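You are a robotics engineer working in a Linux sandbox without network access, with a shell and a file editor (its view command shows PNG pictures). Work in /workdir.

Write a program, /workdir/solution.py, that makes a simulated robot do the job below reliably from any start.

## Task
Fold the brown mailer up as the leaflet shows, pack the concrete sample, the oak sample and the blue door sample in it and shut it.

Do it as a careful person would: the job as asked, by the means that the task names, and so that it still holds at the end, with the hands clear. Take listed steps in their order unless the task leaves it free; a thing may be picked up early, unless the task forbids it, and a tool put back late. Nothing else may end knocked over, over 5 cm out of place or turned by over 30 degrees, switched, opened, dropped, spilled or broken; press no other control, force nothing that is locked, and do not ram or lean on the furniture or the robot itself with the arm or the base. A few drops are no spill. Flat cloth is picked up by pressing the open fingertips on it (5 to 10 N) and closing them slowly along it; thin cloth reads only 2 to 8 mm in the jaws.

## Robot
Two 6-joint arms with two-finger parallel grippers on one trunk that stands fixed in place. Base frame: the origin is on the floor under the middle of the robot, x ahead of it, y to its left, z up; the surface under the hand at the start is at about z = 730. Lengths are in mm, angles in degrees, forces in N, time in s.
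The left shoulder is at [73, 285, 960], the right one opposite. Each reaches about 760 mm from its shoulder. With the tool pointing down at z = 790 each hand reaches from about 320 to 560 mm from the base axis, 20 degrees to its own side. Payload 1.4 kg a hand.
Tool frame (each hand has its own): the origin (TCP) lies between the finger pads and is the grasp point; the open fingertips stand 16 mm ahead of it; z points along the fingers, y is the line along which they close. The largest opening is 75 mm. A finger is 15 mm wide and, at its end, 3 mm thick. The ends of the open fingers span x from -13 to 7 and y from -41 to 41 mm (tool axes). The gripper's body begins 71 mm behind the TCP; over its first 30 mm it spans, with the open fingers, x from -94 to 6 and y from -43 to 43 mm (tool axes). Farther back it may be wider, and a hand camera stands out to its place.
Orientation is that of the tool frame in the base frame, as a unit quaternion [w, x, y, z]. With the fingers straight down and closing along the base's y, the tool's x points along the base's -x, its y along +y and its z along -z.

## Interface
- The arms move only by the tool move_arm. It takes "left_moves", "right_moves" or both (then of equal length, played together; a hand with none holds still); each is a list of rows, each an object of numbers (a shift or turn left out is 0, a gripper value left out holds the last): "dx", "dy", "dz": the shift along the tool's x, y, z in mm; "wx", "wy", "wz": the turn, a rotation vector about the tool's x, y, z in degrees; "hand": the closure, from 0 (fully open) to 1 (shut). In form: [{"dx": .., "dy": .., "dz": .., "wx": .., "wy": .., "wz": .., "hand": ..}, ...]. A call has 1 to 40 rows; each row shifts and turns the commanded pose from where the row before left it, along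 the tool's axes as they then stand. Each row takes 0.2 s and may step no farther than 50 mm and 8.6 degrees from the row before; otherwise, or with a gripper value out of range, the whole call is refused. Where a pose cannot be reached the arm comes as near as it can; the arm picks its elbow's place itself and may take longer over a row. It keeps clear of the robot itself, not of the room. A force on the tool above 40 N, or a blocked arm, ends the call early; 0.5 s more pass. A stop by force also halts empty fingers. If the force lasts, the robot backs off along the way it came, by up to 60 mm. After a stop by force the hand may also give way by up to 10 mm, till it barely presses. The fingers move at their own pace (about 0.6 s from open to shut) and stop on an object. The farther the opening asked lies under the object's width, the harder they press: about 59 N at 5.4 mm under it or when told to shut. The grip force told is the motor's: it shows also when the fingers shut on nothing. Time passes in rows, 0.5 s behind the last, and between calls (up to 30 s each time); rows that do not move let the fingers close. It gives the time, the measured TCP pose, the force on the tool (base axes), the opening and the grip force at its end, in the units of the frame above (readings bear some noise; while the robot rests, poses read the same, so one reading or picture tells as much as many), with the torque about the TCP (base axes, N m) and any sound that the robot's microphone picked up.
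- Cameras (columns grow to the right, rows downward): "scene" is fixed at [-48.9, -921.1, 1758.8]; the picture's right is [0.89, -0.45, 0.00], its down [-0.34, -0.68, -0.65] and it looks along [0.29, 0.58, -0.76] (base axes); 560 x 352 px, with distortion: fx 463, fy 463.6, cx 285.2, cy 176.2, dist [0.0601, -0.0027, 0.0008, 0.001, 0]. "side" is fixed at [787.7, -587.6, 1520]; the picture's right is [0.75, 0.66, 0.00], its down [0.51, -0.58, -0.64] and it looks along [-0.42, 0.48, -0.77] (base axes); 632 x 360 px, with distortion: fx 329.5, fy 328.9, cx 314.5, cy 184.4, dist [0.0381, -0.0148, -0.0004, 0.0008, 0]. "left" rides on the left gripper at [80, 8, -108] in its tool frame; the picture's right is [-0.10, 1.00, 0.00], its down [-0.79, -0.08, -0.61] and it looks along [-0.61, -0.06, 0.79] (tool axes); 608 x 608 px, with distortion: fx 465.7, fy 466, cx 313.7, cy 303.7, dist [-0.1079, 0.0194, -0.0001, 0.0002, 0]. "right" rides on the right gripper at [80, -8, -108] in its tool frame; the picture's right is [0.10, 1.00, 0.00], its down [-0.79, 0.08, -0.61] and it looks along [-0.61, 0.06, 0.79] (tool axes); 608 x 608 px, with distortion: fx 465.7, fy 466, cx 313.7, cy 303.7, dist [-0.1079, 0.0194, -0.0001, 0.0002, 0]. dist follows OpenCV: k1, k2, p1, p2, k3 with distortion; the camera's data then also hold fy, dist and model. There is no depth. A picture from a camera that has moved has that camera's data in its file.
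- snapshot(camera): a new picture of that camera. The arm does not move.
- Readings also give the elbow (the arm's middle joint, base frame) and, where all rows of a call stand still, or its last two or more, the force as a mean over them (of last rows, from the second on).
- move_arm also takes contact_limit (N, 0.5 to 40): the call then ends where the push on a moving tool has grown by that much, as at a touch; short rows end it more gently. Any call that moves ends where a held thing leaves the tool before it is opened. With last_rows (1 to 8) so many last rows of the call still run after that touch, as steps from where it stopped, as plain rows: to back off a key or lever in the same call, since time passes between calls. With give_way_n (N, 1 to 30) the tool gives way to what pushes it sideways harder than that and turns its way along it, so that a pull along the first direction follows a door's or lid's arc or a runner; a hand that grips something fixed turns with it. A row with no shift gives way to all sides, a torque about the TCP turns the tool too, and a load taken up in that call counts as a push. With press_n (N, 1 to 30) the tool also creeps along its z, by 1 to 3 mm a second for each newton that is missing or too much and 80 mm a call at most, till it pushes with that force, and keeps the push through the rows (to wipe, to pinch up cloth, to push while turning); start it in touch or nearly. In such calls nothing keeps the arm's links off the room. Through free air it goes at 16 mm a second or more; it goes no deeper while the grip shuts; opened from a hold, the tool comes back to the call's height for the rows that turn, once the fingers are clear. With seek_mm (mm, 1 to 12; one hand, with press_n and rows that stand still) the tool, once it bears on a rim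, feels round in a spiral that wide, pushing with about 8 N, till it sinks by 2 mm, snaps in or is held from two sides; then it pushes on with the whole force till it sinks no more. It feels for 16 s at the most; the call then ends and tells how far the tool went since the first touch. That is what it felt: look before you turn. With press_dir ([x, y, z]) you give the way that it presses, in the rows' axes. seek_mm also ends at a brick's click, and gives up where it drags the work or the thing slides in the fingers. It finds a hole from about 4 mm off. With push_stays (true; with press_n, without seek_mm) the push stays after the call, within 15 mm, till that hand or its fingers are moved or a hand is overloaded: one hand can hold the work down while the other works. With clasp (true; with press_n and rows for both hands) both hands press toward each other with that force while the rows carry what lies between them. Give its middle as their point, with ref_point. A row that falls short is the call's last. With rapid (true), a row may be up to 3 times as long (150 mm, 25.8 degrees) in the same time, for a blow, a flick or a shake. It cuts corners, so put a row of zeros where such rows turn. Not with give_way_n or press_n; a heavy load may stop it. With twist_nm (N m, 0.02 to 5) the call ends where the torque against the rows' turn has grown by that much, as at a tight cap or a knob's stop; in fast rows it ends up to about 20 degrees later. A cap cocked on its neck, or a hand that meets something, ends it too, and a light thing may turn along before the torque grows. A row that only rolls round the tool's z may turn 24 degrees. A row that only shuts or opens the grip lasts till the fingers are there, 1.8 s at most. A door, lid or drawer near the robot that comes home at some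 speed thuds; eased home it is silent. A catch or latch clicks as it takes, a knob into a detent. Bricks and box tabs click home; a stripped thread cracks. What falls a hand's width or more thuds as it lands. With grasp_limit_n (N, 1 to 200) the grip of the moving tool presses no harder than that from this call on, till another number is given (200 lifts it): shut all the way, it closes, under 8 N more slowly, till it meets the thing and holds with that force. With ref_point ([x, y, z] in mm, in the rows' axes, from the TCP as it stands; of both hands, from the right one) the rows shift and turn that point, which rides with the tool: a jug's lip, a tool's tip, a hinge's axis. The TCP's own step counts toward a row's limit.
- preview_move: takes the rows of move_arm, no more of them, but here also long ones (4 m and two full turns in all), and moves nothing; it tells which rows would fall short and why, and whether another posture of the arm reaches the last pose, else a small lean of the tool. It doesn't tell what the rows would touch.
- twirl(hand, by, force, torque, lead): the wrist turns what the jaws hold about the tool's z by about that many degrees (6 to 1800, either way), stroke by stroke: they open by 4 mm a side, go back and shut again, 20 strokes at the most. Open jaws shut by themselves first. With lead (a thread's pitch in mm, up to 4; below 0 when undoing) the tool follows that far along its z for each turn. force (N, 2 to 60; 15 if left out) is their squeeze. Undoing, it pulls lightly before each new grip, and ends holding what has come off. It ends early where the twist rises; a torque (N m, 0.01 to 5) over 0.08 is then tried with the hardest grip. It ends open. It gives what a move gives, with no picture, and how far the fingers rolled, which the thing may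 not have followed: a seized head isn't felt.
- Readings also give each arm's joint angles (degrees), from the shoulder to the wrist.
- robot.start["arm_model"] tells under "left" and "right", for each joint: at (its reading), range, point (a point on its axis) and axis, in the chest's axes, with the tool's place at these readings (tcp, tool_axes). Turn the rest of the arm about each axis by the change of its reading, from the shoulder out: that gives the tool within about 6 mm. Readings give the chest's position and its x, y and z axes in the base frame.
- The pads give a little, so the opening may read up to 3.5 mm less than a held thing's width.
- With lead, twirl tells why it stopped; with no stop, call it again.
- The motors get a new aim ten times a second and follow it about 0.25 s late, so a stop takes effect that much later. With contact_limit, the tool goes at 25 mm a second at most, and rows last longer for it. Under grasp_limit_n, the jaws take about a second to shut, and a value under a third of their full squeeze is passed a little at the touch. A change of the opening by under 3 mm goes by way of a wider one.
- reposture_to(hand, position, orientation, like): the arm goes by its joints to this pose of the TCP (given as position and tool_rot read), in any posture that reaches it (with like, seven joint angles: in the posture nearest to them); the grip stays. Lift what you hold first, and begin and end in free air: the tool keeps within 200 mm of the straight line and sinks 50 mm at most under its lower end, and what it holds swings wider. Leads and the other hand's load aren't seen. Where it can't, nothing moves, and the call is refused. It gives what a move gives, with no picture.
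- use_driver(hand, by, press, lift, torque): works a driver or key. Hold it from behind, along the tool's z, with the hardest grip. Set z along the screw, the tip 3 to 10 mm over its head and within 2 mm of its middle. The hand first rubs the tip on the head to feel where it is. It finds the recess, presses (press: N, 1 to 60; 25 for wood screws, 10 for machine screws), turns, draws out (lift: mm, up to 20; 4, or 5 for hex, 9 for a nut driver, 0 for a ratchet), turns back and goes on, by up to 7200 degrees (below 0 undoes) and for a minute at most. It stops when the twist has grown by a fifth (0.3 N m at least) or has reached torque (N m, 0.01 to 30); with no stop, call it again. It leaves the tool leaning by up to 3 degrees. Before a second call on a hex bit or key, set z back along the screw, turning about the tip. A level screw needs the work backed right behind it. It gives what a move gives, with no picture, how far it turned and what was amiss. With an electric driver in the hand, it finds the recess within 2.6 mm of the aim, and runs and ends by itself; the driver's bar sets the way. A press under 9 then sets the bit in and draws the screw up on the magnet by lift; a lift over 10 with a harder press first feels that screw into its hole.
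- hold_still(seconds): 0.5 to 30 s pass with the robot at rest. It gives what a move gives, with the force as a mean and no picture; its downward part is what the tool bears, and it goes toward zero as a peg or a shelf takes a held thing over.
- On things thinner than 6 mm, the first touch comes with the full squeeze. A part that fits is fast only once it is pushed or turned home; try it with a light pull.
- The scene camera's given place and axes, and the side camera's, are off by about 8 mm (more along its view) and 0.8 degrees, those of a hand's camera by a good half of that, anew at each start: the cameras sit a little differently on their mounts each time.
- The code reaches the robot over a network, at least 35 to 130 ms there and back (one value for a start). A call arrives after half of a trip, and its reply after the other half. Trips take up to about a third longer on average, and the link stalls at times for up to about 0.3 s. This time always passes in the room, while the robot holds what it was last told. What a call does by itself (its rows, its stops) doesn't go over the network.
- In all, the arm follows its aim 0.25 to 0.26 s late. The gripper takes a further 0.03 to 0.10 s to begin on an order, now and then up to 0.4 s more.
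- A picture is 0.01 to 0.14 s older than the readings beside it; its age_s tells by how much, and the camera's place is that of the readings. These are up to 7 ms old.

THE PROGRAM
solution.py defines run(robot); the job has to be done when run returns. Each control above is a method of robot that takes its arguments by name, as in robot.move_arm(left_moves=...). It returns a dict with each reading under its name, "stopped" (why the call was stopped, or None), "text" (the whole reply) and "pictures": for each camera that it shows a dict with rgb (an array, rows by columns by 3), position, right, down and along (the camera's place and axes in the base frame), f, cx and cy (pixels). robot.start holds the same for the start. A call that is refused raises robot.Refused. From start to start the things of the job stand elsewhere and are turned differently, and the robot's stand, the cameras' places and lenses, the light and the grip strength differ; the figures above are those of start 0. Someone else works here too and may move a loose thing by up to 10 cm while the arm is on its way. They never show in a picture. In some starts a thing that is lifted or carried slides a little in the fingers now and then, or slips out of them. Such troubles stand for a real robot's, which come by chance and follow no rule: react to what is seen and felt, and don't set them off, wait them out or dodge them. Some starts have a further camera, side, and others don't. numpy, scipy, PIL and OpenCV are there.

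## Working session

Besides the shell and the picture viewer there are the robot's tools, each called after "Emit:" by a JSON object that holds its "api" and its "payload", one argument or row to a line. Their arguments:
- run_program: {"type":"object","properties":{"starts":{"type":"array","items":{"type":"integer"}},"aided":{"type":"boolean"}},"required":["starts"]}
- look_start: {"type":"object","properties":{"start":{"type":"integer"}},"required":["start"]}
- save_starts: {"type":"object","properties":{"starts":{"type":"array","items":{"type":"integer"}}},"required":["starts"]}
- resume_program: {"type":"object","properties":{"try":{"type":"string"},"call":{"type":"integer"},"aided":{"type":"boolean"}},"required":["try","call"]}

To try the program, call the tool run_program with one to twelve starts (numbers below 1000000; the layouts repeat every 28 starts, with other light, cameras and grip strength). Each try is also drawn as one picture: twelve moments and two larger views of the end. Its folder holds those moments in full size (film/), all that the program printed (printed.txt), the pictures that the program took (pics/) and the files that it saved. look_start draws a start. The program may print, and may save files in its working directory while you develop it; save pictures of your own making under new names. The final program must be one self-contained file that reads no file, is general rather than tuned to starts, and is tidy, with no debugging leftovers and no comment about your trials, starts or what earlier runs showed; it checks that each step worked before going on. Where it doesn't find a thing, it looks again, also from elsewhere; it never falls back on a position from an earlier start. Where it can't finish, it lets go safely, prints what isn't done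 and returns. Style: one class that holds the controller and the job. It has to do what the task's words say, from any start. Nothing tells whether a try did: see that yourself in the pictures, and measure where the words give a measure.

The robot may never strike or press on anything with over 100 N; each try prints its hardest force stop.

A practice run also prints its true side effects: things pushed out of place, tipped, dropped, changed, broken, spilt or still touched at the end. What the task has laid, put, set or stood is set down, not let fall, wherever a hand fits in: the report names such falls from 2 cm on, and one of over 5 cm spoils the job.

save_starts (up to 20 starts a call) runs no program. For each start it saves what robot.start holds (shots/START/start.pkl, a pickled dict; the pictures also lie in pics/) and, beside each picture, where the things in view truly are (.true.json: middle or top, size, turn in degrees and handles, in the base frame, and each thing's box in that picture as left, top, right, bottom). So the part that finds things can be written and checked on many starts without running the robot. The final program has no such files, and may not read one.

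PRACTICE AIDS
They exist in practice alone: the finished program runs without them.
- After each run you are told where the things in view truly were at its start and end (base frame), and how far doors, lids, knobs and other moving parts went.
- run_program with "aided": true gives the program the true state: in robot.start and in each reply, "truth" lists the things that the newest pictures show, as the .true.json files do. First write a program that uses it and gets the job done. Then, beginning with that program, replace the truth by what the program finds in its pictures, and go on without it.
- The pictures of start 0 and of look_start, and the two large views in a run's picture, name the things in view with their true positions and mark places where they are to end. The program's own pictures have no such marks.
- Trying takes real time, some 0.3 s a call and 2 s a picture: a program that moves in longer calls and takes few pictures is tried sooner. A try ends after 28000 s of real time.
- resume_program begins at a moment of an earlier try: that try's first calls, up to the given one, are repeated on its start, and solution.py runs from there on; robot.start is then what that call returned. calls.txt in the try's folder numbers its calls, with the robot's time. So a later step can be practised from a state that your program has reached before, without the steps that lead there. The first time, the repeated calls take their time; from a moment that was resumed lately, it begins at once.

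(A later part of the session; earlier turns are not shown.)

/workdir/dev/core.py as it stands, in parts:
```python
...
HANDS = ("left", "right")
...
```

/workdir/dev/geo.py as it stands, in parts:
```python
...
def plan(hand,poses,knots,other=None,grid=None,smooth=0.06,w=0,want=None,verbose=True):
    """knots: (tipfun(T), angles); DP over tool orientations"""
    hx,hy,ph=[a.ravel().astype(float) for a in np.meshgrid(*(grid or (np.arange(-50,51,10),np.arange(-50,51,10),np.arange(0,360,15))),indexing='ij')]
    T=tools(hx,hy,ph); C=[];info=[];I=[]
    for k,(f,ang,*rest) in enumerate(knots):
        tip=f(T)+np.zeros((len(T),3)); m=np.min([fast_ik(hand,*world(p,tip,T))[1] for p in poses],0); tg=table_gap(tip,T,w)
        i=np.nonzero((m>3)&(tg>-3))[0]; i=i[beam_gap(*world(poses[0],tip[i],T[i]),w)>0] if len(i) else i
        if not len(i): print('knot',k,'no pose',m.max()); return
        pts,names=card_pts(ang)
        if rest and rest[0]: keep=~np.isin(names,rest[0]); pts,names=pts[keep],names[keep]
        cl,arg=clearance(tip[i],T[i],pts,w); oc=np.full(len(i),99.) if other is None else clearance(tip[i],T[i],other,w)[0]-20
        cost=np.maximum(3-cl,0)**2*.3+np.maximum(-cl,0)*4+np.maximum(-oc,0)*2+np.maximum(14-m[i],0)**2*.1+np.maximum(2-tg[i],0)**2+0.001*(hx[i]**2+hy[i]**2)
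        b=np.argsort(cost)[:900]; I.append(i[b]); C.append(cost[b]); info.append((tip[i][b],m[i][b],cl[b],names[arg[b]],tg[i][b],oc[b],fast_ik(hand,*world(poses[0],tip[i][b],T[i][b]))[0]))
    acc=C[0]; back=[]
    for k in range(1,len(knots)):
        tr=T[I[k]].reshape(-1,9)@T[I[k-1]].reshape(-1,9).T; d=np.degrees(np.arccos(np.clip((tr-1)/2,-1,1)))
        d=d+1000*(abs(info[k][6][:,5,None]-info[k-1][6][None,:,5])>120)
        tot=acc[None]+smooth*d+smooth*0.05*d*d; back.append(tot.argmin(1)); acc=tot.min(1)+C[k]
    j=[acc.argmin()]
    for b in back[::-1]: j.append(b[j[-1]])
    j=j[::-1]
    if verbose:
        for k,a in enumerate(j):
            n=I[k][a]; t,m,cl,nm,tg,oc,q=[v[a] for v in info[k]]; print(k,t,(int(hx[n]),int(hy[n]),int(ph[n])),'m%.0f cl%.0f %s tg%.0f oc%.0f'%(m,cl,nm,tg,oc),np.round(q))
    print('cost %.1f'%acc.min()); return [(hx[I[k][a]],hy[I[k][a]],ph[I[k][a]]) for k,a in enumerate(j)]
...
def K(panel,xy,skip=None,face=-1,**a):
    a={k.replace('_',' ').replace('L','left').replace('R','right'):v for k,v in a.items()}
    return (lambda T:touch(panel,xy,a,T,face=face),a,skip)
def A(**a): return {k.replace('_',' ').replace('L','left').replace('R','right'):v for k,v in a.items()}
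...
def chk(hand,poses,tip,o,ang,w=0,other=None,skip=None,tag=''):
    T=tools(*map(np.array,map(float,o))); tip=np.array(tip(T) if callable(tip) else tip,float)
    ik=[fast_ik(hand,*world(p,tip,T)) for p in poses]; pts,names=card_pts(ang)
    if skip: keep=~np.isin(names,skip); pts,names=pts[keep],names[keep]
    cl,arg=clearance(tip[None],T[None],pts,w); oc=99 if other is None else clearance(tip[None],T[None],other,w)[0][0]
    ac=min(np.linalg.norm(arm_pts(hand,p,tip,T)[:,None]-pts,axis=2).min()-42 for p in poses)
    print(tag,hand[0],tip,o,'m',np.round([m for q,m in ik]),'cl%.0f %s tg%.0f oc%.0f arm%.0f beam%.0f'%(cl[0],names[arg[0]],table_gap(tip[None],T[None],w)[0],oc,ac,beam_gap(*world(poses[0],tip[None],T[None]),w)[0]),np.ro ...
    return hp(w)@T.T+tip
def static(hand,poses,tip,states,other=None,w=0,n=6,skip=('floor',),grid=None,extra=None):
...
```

```bash
cd /workdir/dev; cat > p2.py <<'EOF'
from geo import *
P=[(425,-125,-91),(475,-125,-90),(390,-125,-90)]
B=dict(back=80,lid=18,tuck=17)
st=[A(front=f,**B) for f in (0,60,90,120,140)]
for xy in ((25,-135),(25,-150)):
    print(xy); static('right',P,(*xy,4),st,n=3,skip=('floor','right outer','right top','right inner'))
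H=chk('right',P,(25,-140,4),(0,40,270),A(front=140,**B),skip=['right outer'])
def lifttip(p,u):
    return lambda T:np.array(p,float)-2*T[...,0]-37.5*np.sign(T[...,1]@np.array(u,float))[...,None]*T[...,1]
chk('left',P,lifttip((-136,-60,2),(-1,0,0)),(10,0,270),A(**B),75,H,skip=['front'])
chk('left',P,lifttip((-120,-60,45),(-1,0,0)),(10,0,270),A(front=36,**B),75,H,skip=['front'])
ks=[(lambda T:np.array([-125,30,4.]),A(front=14,**B),[])]+[K('front',(-120,30),front=f,**B) for f in (30,60,90,110,140)]
plan('left',P,ks,other=H,smooth=0.2)
print('pinch')
for h in HANDS:
  for Y in (-50,0,50):
    for P in ([(425,-125,-91),(410,-125,-50),(390,-130,-15)],):
      print(h,Y); static(h,P,(-70,Y,50),[A(front=82,**B)],n=2,skip=('front',),w=20,grid=([0,8],np.arange(-40,41,10),[90,270]))
EOF
python p2.py | cut -c1-150
```

```text
(25, -135)
   [  25. -135.    4.] (0, 40, 300) m16 cl7 tg19 oc99 c2.1
   [  25. -135.    4.] (10, 40, 285) m22 cl6 tg19 oc99 c2.9
   [  25. -135.    4.] (20, 40, 270) m28 cl6 tg18 oc99 c3.2
(25, -150)
   [  25. -150.    4.] (-10, 20, 15) m15 cl9 tg26 oc99 c0.6
   [  25. -150.    4.] (0, 30, 300) m19 cl8 tg23 oc99 c0.9
   [  25. -150.    4.] (0, 30, 15) m20 cl10 tg23 oc99 c0.9
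 r [  25. -140.    4.] (0, 40, 270) m [16. 23. 11.] cl-14 right wing tg20 oc99 arm36 beam-16 [ 47.  19. 159. -27.  61.  41.]
 l [-99.1 -58.    8.5] (10, 0, 270) m [48. 36. 54.] cl10 floor tg27 oc60 arm122 beam123 [-40.  54.  80.  40.  82. -39.]
 l [-83.1 -58.   51.5] (10, 0, 270) m [39. 25. 45.] cl31 right front ear tg70 oc50 arm104 beam123 [-41.  51.  73.  49.  82. -41.]
0 [-125.   30.    4.] (50, 0, 270) m37 cl1 front tg9 oc167 [-20.  62.  82.  15.  44. -28.]
1 [-115.1   30.    25.7] (50, 0, 270) m36 cl-2 front tg31 oc154 [-21.  59.  82.  16.  44. -30.]
2 [-94.1  30.   50.2] (50, 0, 270) m32 cl1 front tg55 oc148 [-23.  57.  80.  18.  45. -33.]
3 [-64.6  30.   60. ] (50, 0, 270) m26 cl7 front tg65 oc122 [-27.  58.  76.  19.  46. -37.]
4 [-43.7  30.   57.3] (50, 0, 270) m20 cl8 front tg62 oc102 [-29.  60.  73.  18.  47. -39.]
5 [-17.9  30.   40.6] (50, 0, 270) m12 cl8 front tg45 oc76 [-31.  65.  68.  16.  49. -42.]
cost 34.3
pinch
left -50
none -12.460925356133231
left 0
none -10.455424674834717
left 50
none -10.697763116536976
right -50
   [-70. -50.  50.] (0, 0, 270) m37 cl38 tg75 oc99 c0.0
   [-70. -50.  50.] (8, 0, 270) m29 cl38 tg73 oc99 c0.1
right 0
   [-70.   0.  50.] (0, 0, 270) m29 cl30 tg75 oc99 c0.0
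   [-70.   0.  50.] (8, 0, 270) m20 cl30 tg73 oc99 c0.1
right 50
   [-70.  50.  50.] (0, 10, 270) m36 cl23 tg75 oc99 c0.1
   [-70.  50.  50.] (8, 10, 270) m23 cl24 tg73 oc99 c0.2
```

```bash
cd /workdir/dev; sed -i 's/    i=np.nonzero((m>3)&(tg>-3))\[0\]$/    i=np.nonzero((m>3)\&(tg>-3))[0]; i=i[np.min([beam_gap(*world(p,tp[i],T[i]),w) for p in poses],0)>0] if len(i) else i/' geo.py; cat > p2.py <<'EOF'
from geo import *
P=[(425,-125,-91),(475,-125,-90),(405,-125,-90)]
B=dict(back=80,lid=18,tuck=17)
st=[A(front=f,**B) for f in (0,60,90,120,140)]+[A(back=86,lid=22,tuck=20)]
for xy in ((25,-135),(15,-150),(10,-165),(25,-165)):
    print(xy); static('right',P,(*xy,4),st,n=3,skip=('floor','right outer','right top','right inner'))
EOF
python p2.py | cut -c1-150
```

```text
(25, -135)
   [  25. -135.    4.] (20, 20, 270) m44 cl-1 tg24 oc99 c31.5
   [  25. -135.    4.] (10, 30, 300) m31 cl-3 tg23 oc99 c47.1
   [  25. -135.    4.] (20, 30, 270) m36 cl-3 tg22 oc99 c51.5
(15, -150)
   [  15. -150.    4.] (10, 30, 285) m30 cl2 tg23 oc99 c13.1
   [  15. -150.    4.] (10, 20, 285) m37 cl-5 tg26 oc99 c66.1
   [  15. -150.    4.] (20, 20, 270) m44 cl-5 tg24 oc99 c68.6
(10, -165)
   [  10. -165.    4.] (-10, 10, 0) m26 cl6 tg28 oc99 c1.7
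   [  10. -165.    4.] (0, 20, 300) m29 cl2 tg27 oc99 c11.7
   [  10. -165.    4.] (-10, 20, 330) m21 cl-1 tg26 oc99 c24.7
(25, -165)
   [  25. -165.    4.] (20, 20, 270) m40 cl0 tg24 oc99 c17.7
   [  25. -165.    4.] (0, 20, 330) m27 cl-0 tg27 oc99 c21.0
   [  25. -165.    4.] (-10, 10, 15) m21 cl-1 tg28 oc99 c30.9
```

```bash
cd /workdir/dev; cat > p3.py <<'EOF'
from geo import *
import sys
B=dict(back=80,lid=18,tuck=17,front=80)
P=[eval(sys.argv[1])]
for hand,s,wall,sx in (('right',-1,'back',1),('left',1,'back',1),('right',-1,'front',-1),('left',1,'front',-1)):
    print(hand,wall); n=hand[0].upper()+'_'+wall+'_ear'
    plan(hand,P,[K(hand+' '+wall+' ear',(sx*(61.5+h),s*(100+r)),**{n:e},**B) for e,h,r in ((0,16,48),(25,16,48),(55,16,46),(90,16,44),(125,16,44),(150,16,44),(172,16,44))],smooth=0.08)
EOF
(python p3.py "(390,-120,-15)" > /tmp/a.txt &  python p3.py "(390,-80,0)" > /tmp/b.txt; wait); cut -c1-130 /tmp/a.txt /tmp/b.txt
```

```text
right back
0 [  69.4 -148.    16.4] (-30, 30, 105) m16 cl3 right back ear tg4 oc99 [-16.  65.  74.  72. 116.  67.]
1 [  50.4 -146.4   19.7] (-30, 30, 105) m20 cl3 right wing tg7 oc99 [-16.  61.  82.  68. 116.  67.]
2 [  31.7 -133.    23. ] (0, 30, 105) m43 cl4 right back ear tg23 oc99 [-15.  36. 124.  20. 120.  75.]
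3 [  20.9 -107.5   24.9] (10, 30, 105) m35 cl3 right wing tg27 oc99 [-10.  30. 138.   0. 119.  83.]
4 [ 25.3 -79.8  24.1] (20, 30, 105) m26 cl5 right wing tg25 oc99 [ -3.  28. 146. -20. 114.  92.]
5 [ 39.4 -63.8  21.6] (40, 30, 105) m18 cl3 right front ear tg13 oc99 [  5.  36. 156. -57. 100. 100.]
6 [ 55.  -56.9  18.9] (50, 30, 105) m14 cl1 right outer tg6 oc99 [ 10.  45. 156. -74.  91. 100.]
cost 25.2
left back
0 [ 69.7 148.   16.3] (40, -30, 255) m28 cl0 left back ear tg9 oc99 [-23.  50. 111. -23.  72. -90.]
1 [ 51.7 147.   19.5] (10, -40, 240) m49 cl0 left back ear tg7 oc99 [-18.  63.  75.  29.  51. -68.]
2 [ 31.6 132.8  23. ] (10, -40, 240) m48 cl3 left back ear tg11 oc99 [-20.  58.  84.  24.  51. -70.]
3 [ 20.9 107.5  24.9] (20, -30, 255) m25 cl6 left back ear tg28 oc99 [-27.  47. 104.   4.  66. -93.]
4 [25.4 79.7 24.1] (30, -30, 255) m20 cl6 left back ear tg22 oc99 [-32.  46. 111. -13.  73. -98.]
5 [39.4 63.8 21.6] (40, -30, 255) m18 cl3 left front ear tg15 oc99 [ -36.   48.  114.  -27.   80. -100.]
6 [55.  56.9 18.9] (50, -30, 255) m19 cl1 left outer tg7 oc99 [-38.  52. 115. -40.  88. -99.]
cost 32.6
right front
0 [ -74.2 -148.    15.5] (10, 30, 120) m18 cl0 right front ear tg23 oc99 [-19.  23. 157.  -7. 120.  58.]
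1 [ -48.7 -145.6   20. ] (10, 30, 120) m24 cl2 right front ear tg28 oc99 [-18.  24. 151.  -3. 120.  60.]
2 [ -30.6 -131.3   23.2] (10, 30, 120) m28 cl3 right front ear tg31 oc99 [-14.  24. 147.  -2. 119.  64.]
3 [ -20.9 -108.    24.9] (0, 20, 120) m40 cl4 right front ear tg43 oc99 [ -4.  26. 135.  16. 110.  72.]
4 [-24.4 -81.1  24.3] (0, 20, 120) m40 cl4 right front ear tg42 oc99 [  2.  26. 135.  14. 109.  78.]
5 [-35.8 -65.9  22.3] (0, 20, 120) m37 cl2 right front ear tg40 oc99 [  5.  25. 137.  11. 109.  81.]
6 [-51.7 -57.4  19.5] (-10, 20, 120) m37 cl3 right front ear tg35 oc99 [  6.  31. 130.  21. 112.  81.]
cost 10.6
left front
0 [-73.7 148.   15.6] (20, -20, 240) m42 cl2 left front ear tg36 oc99 [-28.  32. 129.  -5.  76. -76.]
1 [-48.3 145.4  20.1] (20, -20, 240) m42 cl2 left front ear tg41 oc99 [-28.  35. 122.  -0.  76. -76.]
2 [-30.7 131.6  23.2] (10, -20, 240) m43 cl2 left front ear tg43 oc99 [-28.  42. 105.  19.  73. -75.]
3 [-20.9 108.   24.9] (0, -20, 240) m42 cl4 left front ear tg44 oc99 [-30.  51.  86.  38.  71. -76.]
4 [-24.4  81.1  24.3] (0, -20, 240) m39 cl4 left front ear tg43 oc99 [-33.  52.  85.  37.  71. -79.]
5 [-35.8  65.9  22.3] (0, -20, 240) m36 cl3 left front ear tg41 oc99 [-36.  51.  87.  34.  71. -82.]
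6 [-51.7  57.4  19.5] (-10, -20, 240) m37 cl5 left front ear tg35 oc99 [-36.  57.  77.  48.  68. -81.]
cost 8.4
right back
0 [  71.3 -148.    16. ] (-20, 30, 75) m19 cl2 right back ear tg19 oc99 [ -7.  64.  70.  69. 116.  93.]
1 [  48.5 -145.5   20. ] (-20, 30, 75) m24 cl4 right back ear tg23 oc99 [ -7.  59.  80.  64. 116.  93.]
2 [  31.7 -133.    23. ] (10, 30, 90) m33 cl2 right back ear tg21 oc99 [ -7.  39. 120.  16. 121.  85.]
3 [  20.9 -107.8   24.9] (20, 20, 90) m22 cl4 right back ear tg38 oc99 [  2.  28. 136.  -5. 108.  96.]
4 [ 24.7 -80.7  24.2] (20, 20, 90) m17 cl6 right back ear tg38 oc99 [  7.  29. 135.  -7. 106. 101.]
5 [ 38.  -64.6  21.9] (30, 20, 90) m13 cl6 right back ear tg27 oc99 [ 12.  31. 141. -25. 101. 105.]
6 [ 55.2 -56.9  18.9] (40, 20, 90) m11 cl6 right back ear tg13 oc99 [ 15.  37. 144. -42.  96. 107.]
cost 21.5
left back
0 [ 72.5 148.   15.8] (-20, -40, 195) m15 cl2 left back ear tg3 oc99 [-13.  78.  45.  67.  48. -25.]
1 [ 51.5 146.9  19.5] (-10, -40, 195) m47 cl4 left wing tg17 oc99 [-14.  60.  77.  40.  49. -29.]
2 [ 31.7 132.9  23. ] (10, -40, 210) m53 cl4 left back ear tg27 oc99 [-17.  45. 110.   3.  55. -54.]
3 [ 20.9 106.7  24.9] (20, -40, 225) m43 cl5 left wing tg22 oc99 [-22.  41. 123. -17.  62. -75.]
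4 [26.2 78.6 24. ] (30, -40, 240) m23 cl6 left back ear tg12 oc99 [-28.  42. 128. -33.  71. -95.]
5 [39.4 63.8 21.6] (40, -30, 255) m7 cl3 left front ear tg15 oc99 [ -36.   42.  130.  -38.   91. -111.]
6 [55.  56.9 18.9] (50, -30, 255) m9 cl1 left outer tg7 oc99 [ -39.   47.  129.  -49.  101. -109.]
cost 35.4
right front
0 [ -73.7 -148.    15.6] (20, 20, 120) m22 cl2 right front ear tg36 oc99 [ -6.  20. 153. -11. 111.  57.]
1 [ -48.3 -145.4   20.1] (20, 20, 120) m28 cl2 right front ear tg41 oc99 [ -5.  21. 147.  -7. 111.  58.]
2 [ -30.7 -131.6   23.2] (10, 20, 120) m42 cl2 right front ear tg43 oc99 [ -2.  27. 133.  11. 110.  60.]
3 [ -20.9 -108.    24.9] (0, 20, 120) m55 cl4 right front ear tg43 oc99 [  2.  34. 120.  26. 110.  63.]
4 [-24.4 -81.1  24.3] (0, 20, 120) m50 cl4 right front ear tg42 oc99 [  7.  33. 121.  23. 110.  68.]
5 [-35.8 -65.9  22.3] (0, 20, 120) m47 cl2 right front ear tg40 oc99 [ 10.  32. 123.  21. 110.  71.]
6 [-51.7 -57.4  19.5] (-10, 20, 120) m48 cl3 right front ear tg35 oc99 [ 11.  38. 116.  32. 111.  70.]
cost 8.6
left front
0 [-73.7 148.   15.6] (20, -20, 240) m25 cl2 left front ear tg36 oc99 [-32.  24. 147. -18.  84. -93.]
1 [-48.3 145.4  20.1] (20, -20, 240) m27 cl2 left front ear tg41 oc99 [-29.  26. 141. -13.  83. -91.]
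2 [-30.7 131.6  23.2] (10, -20, 240) m29 cl2 left front ear tg43 oc99 [-27.  31. 126.   5.  77. -89.]
3 [-20.9 108.   24.9] (0, -20, 240) m29 cl4 left front ear tg44 oc99 [-28.  39. 111.  21.  72. -89.]
4 [-24.4  81.1  24.3] (0, -20, 240) m25 cl4 left front ear tg43 oc99 [-31.  40. 108.  21.  73. -93.]
5 [-35.8  65.9  22.3] (0, -20, 240) m22 cl3 left front ear tg41 oc99 [-34.  40. 109.  19.  74. -96.]
6 [-51.7  57.4  19.5] (-10, -20, 240) m23 cl5 left front ear tg35 oc99 [-34.  45. 101.  30.  68. -95.]
cost 8.4
```

```bash
cd /workdir/dev; wc -l *.py; cat core.py model.py
```

```text
   33 base.py
   10 build.py
   16 cal1.py
   44 cal2.py
   55 cal3.py
  173 core.py
  161 ctl.py
   83 devx.py
   35 e1.py
   31 e2.py
    4 e3.py
   18 e4.py
   18 e5.py
   22 e6.py
   24 e7.py
   15 e8.py
   13 e9.py
   57 flat.py
  138 geo.py
  131 job.py
   12 k1.py
   17 k2.py
   40 kin.py
   20 lay.py
  137 model.py
   15 mont.py
    8 o1.py
    9 p1.py
    6 p2.py
    7 p3.py
   35 vis.py
   15 x.py
 1402 total
import numpy as np
import cv2
from scipy.ndimage import gaussian_filter, map_coordinates
from scipy.spatial.transform import Rotation

HANDS = ("left", "right")
JOINTS = [0, 1, 3, 4, 5, 6]
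TABLE = 730.0
CARD = 3.0
TIP = np.array([0.0, 0.0, 16.0])
EX, EY, EZ = np.eye(3)


def unit(v):
    v = np.asarray(v, float)
    return v / np.linalg.norm(v)


def rot(axis, degrees):
    x, y, z = axis
    k = np.array([[0, -z, y], [z, 0, -x], [-y, x, 0]])
    a = np.radians(degrees)
    return np.eye(3) + np.sin(a) * k + (1 - np.cos(a)) * (k @ k)


def from_rotvec(v):
    angle = np.linalg.norm(v)
    return rot(np.asarray(v) / angle, angle) if angle > 1e-12 else np.eye(3)


def to_rotvec(m):
    v = np.array([m[2, 1] - m[1, 2], m[0, 2] - m[2, 0], m[1, 0] - m[0, 1]]) / 2
    s, c = np.linalg.norm(v), (np.trace(m) - 1) / 2
    if c < -0.9:
        return np.degrees(Rotation.from_matrix(m).as_rotvec())
    return np.degrees(v * (np.arctan2(s, c) / s if s > 1e-12 else 1.0))


def from_quat(q):
    return Rotation.from_quat([q[1], q[2], q[3], q[0]]).as_matrix()


def nearest_rotation(m):
    u, _, v = np.linalg.svd(m)
    return u @ v


def tool_axes(z, x):
    """The tool orientation whose fingers point along z, with the camera's side toward x."""
    z = unit(z)
    x = unit(np.asarray(x, float) - z * np.dot(x, z))
    return np.column_stack([x, np.cross(z, x), z])


def leaning(toward_x, toward_y, camera):
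    """Fingers down, their ends leaning by these angles, with the camera's side at this bearing."""
    z = unit([np.tan(np.radians(toward_x)), np.tan(np.radians(toward_y)), -1])
    side = rot(EZ, camera) @ EX
    return tool_axes(z, side - (z - EZ) * (z @ side) / (1 - z[2]))


def wrap(degrees):
    return (degrees + 180) % 360 - 180


def cross(a, b):
    return np.stack([a[..., 1] * b[..., 2] - a[..., 2] * b[..., 1],
                     a[..., 2] * b[..., 0] - a[..., 0] * b[..., 2],
                     a[..., 0] * b[..., 1] - a[..., 1] * b[..., 0]], -1)


# Errors of an arm: joint zeros (6), camera turn and shift (3, 3), base turn and shift (3, 3),
# joint give per N m of weight (6).
ERROR_MEAN = np.r_[np.zeros(18), 0, 0.035, 0.015, 0.3, 0.45, 0.1]
ERROR_SPREAD = np.r_[0.6, 0.8, 0.7, 2.0, 2.0, 3.0, [0.4] * 3, [3.5] * 3, 0.5, 1.0, 0.1, [15.0] * 3,
                     0.001, 0.015, 0.02, 0.15, 0.25, 0.1]
PLAY = np.array([0, 0, 0, 0.11, 0.1, 0.05])
SOFTNESS = 1 / np.array([5.0, 5.3, 6.0, 0.32, 0.23, 0.19])
LINK_KG = np.array([1.3, 0.9, 0.45, 0.4, 0.65])


def make_arm(model, chest):
    axes = np.array(model["axis"])[JOINTS]
    return dict(at=np.array(model["at"])[JOINTS], range=np.array(model["range"])[JOINTS],
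                point=np.array(model["point"])[JOINTS] + chest,
                axis=axes / np.linalg.norm(axes, axis=1)[:, None],
                tcp=np.array(model["tcp"]) + chest,
                tool=nearest_rotation(np.array(model["tool_axes"]).T), error=ERROR_MEAN.copy())


def forward(arm, q):
    """TCP, tool axes, joint points and joint axes as the motors would read them."""
    turn, shift = np.eye(3), np.zeros(3)
    points, axes = np.empty((6, 3)), np.empty((6, 3))
    for k in range(6):
        points[k], axes[k] = turn @ arm["point"][k] + shift, turn @ arm["axis"][k]
        turn = turn @ rot(arm["axis"][k], q[k] - arm["at"][k])
        shift = points[k] - turn @ arm["point"][k]
    return turn @ arm["tcp"] + shift, turn @ arm["tool"], points, axes


def weight_torque(tcp, tool, points, axes):
    centres = np.vstack([(points[1:4] + points[2:5]) / 2, points[5], tcp + tool @ [-40, 0, -95]])
    torque = np.zeros(6)
    for k, (kg, centre) in enumerate(zip(LINK_KG, centres)):
        arm, axis = centre - points[:k + 2], axes[:k + 2]
        torque[:k + 2] -= 9.81e-3 * kg * (axis[:, 0] * arm[:, 1] - axis[:, 1] * arm[:, 0])
    return torque


def true_forward(arm, q, error=None):
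    """As forward, but where the arm really is."""
    e = arm["error"] if error is None else error
    torque = weight_torque(*forward(arm, q))
    tcp, tool, points, axes = forward(arm, q + e[:6] + e[18:24] * torque + PLAY * np.tanh(torque / 0.03))
    turn = from_rotvec(e[12:15])
    shift = arm["point"][0] + e[15:18] - turn @ arm["point"][0]
    return turn @ tcp + shift, turn @ tool, points @ turn.T + shift, axes @ turn.T


def inverse(arm, tcp, tool, seed, model=true_forward, steps=40):
    """Joint readings that bring the tool to a pose, and what is left over in mm."""
    q = np.array(seed, float)
    low, high = arm["range"][:, 0] + 1.5, arm["range"][:, 1] - 1.5
    for _ in range(steps):
        at, axes_now, points, axes = model(arm, q)
        miss = np.r_[tcp - at, 120 * np.radians(to_rotvec(tool @ axes_now.T))]
        if np.linalg.norm(miss) < 0.05:
            break
        jac = np.vstack([cross(axes, at - points).T, 120 * axes.T])
        pull = jac.T @ miss
        jac[:, ((q <= low) & (pull < 0)) | ((q >= high) & (pull > 0))] = 0
        step = np.degrees(np.linalg.solve(jac.T @ jac + 30 * np.eye(6), jac.T @ miss))
        if np.abs(step).max() < 0.002:
            break
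        q = np.clip(q + step * min(1, 25 / np.abs(step).max()), low, high)
    return q, np.linalg.norm(miss)


def make_camera(picture):
    return dict(rgb=picture.get("rgb"), at=np.array(picture["position"], float),
                axes=nearest_rotation(np.column_stack([picture["right"], picture["down"], picture["along"]])),
                f=np.array([picture["f"], picture.get("fy", picture["f"])]),
                c=np.array([picture["cx"], picture["cy"]]),
                dist=np.array(picture.get("dist", np.zeros(5)), float))


def project(cam, points):
    local = (np.asarray(points, float) - cam["at"]) @ cam["axes"]
    depth = np.maximum(local[..., 2], 1e-3)
    x, y = local[..., 0] / depth, local[..., 1] / depth
    k1, k2, p1, p2, k3 = cam["dist"]
    r2 = np.minimum(x * x + y * y, 1.8)
    gain = 1 + r2 * (k1 + r2 * (k2 + r2 * k3))
    return np.stack([x * gain + 2 * p1 * x * y + p2 * (r2 + 2 * x * x),
                     y * gain + p1 * (r2 + 2 * y * y) + 2 * p2 * x * y], -1) * cam["f"] + cam["c"]


def rays(cam, pixels):
    k = np.array([[cam["f"][0], 0, cam["c"][0]], [0, cam["f"][1], cam["c"][1]], [0, 0, 1]])
    flat = cv2.undistortPoints(np.asarray(pixels, float).reshape(-1, 1, 2), k, cam["dist"]).reshape(-1, 2)
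    return np.c_[flat, np.ones(len(flat))] @ cam["axes"].T


def on_level(cam, pixels, z):
    ray = rays(cam, pixels)
    return cam["at"] + ray * ((z - cam["at"][2]) / ray[:, 2])[:, None]


def moved(cam, x, about=None):
    turn = from_rotvec(x[:3])
    about = cam["at"] if about is None else about
    return dict(cam, axes=turn @ cam["axes"], at=about + turn @ (cam["at"] - about) + x[3:6])


# The blank, in its own frame: x from the floor's middle toward the lid, y to the left, z up from the table.
# Each panel: parent, a point on its crease, the crease's axis, and its outline while flat.
HINGE_Z = CARD / 2


def blank_panels():
    def both(half):
        return half + [(x, -y) for x, y in reversed(half)]

    panels = {
        "floor": (None, (0, 0), None, both([(-61.5, 103.4), (61.5, 103.4)])),
        "front": ("floor", (-61.5, 0), EY, both([(-123.3, 1), (-126.5, 7.8), (-134.2, 11), (-134.2, 100),
                                                 (-61.5, 100)])),
        "back": ("floor", (61.5, 0), -EY, both([(61.5, 100), (134.3, 100)])),
        "lid": ("back", (134.3, 0), -EY, both([(134.3, 92.5), (254, 92.5)])),
        "tuck": ("lid", (254, 0), -EY, both([(254, 87.2), (296, 87.2), (308, 84), (316.5, 75.5), (319.7, 64)])),
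    }
    ear = [(64.5, 100), (64.5, 152.4), (68.2, 156.4), (116.8, 156.4), (129.8, 131.9), (131.8, 100)]
    for side, s in (("left", 1), ("right", -1)):
        for name, parent, y, outline in (
                ("front ear", "front", 100, [(-x, y) for x, y in reversed(ear)]),
                ("back ear", "back", 100, ear),
                ("outer", "floor", 103.4, [(-62.6, 103.4), (-62.6, 176.2), (62.6, 176.2), (62.6, 103.4)]),
                ("top", side + " outer", 176.3, [(-58.6, 176.3), (-58.4, 183.3), (58.4, 183.3), (58.6, 176.3)]),
                ("inner", side + " top", 183.3, [(-58.4, 183.3), (-55.7, 252.9), (55.7, 252.9), (58.4, 183.3)]),
                ("wing", "lid", 92.5, [(136.5, 92.5), (137, 100.4), (148.8, 122.9), (165, 139.9), (186.5, 155.4),
                                       (224.3, 155.4), (246, 92.5)])):
            panels[side + " " + name] = (parent, (0, s * y), s * EX, [(x, s * y) for x, y in outline][::s])
    return {name: dict(parent=parent, point=np.array([*point, HINGE_Z]), axis=axis, outline=np.array(outline, float))
            for name, (parent, point, axis, outline) in panels.items()}


PANELS = blank_panels()


def panel_frames(angles):
    """Turn and shift of each panel, in the blank's frame, for these crease angles."""
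    frames = {}
    for name, panel in PANELS.items():
        if panel["parent"] is None:
            frames[name] = np.eye(3), np.zeros(3)
        else:
            turn, shift = frames[panel["parent"]]
            fold = turn @ rot(panel["axis"], angles.get(name, 0.0))
            frames[name] = fold, turn @ panel["point"] + shift - fold @ panel["point"]
    return frames


def box_frame(pose):
    return rot(EZ, pose[2]), np.array([pose[0], pose[1], TABLE])


def flat_rim():
    """Points on the flat blank's outline, with their outward normals."""
    points, normals = [], []
    for panel in PANELS.values():
        outline = panel["outline"]
        for a, b in zip(outline, np.roll(outline, -1, 0)):
            length = np.linalg.norm(b - a)
            if length < 9:
                continue
            along = (b - a) / length
            normal = np.array([-along[1], along[0]])
            for point in a + along * np.linspace(2.5, length - 2.5, max(int(length / 4), 1))[:, None]:
                beyond = tuple(point + 5 * normal)
                covered = any(cv2.pointPolygonTest(p["outline"].astype(np.float32), beyond, True) > -1.5
                              for p in PANELS.values())
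                if not covered and not (abs(point[1]) > 250 and 18 < abs(point[0]) < 47):
                    points.append([*point, CARD])
                    normals.append([*normal, 0])
    return np.array(points), np.array(normals)


def brownness(rgb):
    f = rgb.astype(np.float32)
    return (f[..., 0] - f[..., 1]) / (f[..., 0] + f[..., 1] + 30)


def find_edges(cam, points, tangents, outward, reach):
    """Where the picture passes from card to mat near each point: pixel, normal and whether it was found."""
    if "brown" not in cam:
        cam["brown"] = gaussian_filter(brownness(cam["rgb"]), 0.7)
        cam["red"] = gaussian_filter(cam["rgb"][..., 0].astype(np.float32) - 0.75 * cam["rgb"][..., 1], 0.6)
    pixel = project(cam, points)
    along = project(cam, points + tangents) - pixel
    normal = np.c_[-along[:, 1], along[:, 0]]
    normal /= np.maximum(np.linalg.norm(normal, axis=1), 1e-9)[:, None]
    normal *= np.where(((project(cam, points + outward) - pixel) * normal).sum(1) < 0, -1, 1)[:, None]
    offsets = np.arange(-reach - 4, reach + 4.01, 0.5)
    line = pixel[:, None] + normal[:, None] * offsets[None, :, None]
    brown, red = (map_coordinates(cam[k], [line[..., 1], line[..., 0]], order=1, cval=np.nan)
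                  for k in ("brown", "red"))
    drop = red[:, 6:-10] - red[:, 10:-6]
    drop = np.where((brown[:, :-16] > 0.04) & (brown[:, 16:] < 0) & np.isfinite(drop), drop, 0)
    offsets = offsets[8:-8]
    best = np.argmax(drop * np.exp(-0.5 * (offsets / reach) ** 2), 1)
    rows = np.arange(len(best))
    found = (drop[rows, best] > 5) & (best > 0) & (best < len(offsets) - 1)
    best = np.clip(best, 1, len(offsets) - 2)
    before, peak, after = drop[rows, best - 1], drop[rows, best], drop[rows, best + 1]
    fine = np.clip(0.5 * (before - after) / np.minimum(before - 2 * peak + after, -1e-6), -0.5, 0.5)
    return pixel + normal * (offsets[best] + 0.5 * fine)[:, None], normal, found


def jacobian(function, x, step=0.01):
    value = function(x)
    return value, np.column_stack([(function(x + d) - value) / step for d in np.eye(len(x)) * step])


def place_camera(cam, pose, reaches, spread=(4.0, 20.0)):
    """Fit a camera's place to the flat blank lying at a pose. Gives the camera, its information and the match."""
    turn, shift = box_frame(pose)
    points, normals = RIM[0] @ turn.T + shift, RIM[1] @ turn.T
    tangents = cross(normals, EZ)
    find_edges(cam, points[:1], tangents[:1], normals[:1], 1)
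    x = np.zeros(6)
    for reach in reaches:
        target, normal, found = find_edges(moved(cam, x), points, tangents, normals, reach)
        if found.sum() < 20:
            return cam, None, 0
        scale = max(reach / 5, 0.5)
        prior = np.diag(np.repeat(1 / np.array(spread) ** 2, 3)) * 4 * scale ** 2

        def miss(x):
            return ((project(moved(cam, x), points[found]) - target[found]) * normal[found]).sum(1)

        for _ in range(4):
            error, jac = jacobian(miss, x)
            weight = 1 / (1 + (error / scale) ** 2)
            information = jac.T @ (jac * weight[:, None])
            x = x - np.linalg.solve(information + prior, jac.T @ (weight * error) + prior @ x)
    return moved(cam, x), information, int((np.abs(miss(x)) < 1).sum())


RIM = flat_rim()
```

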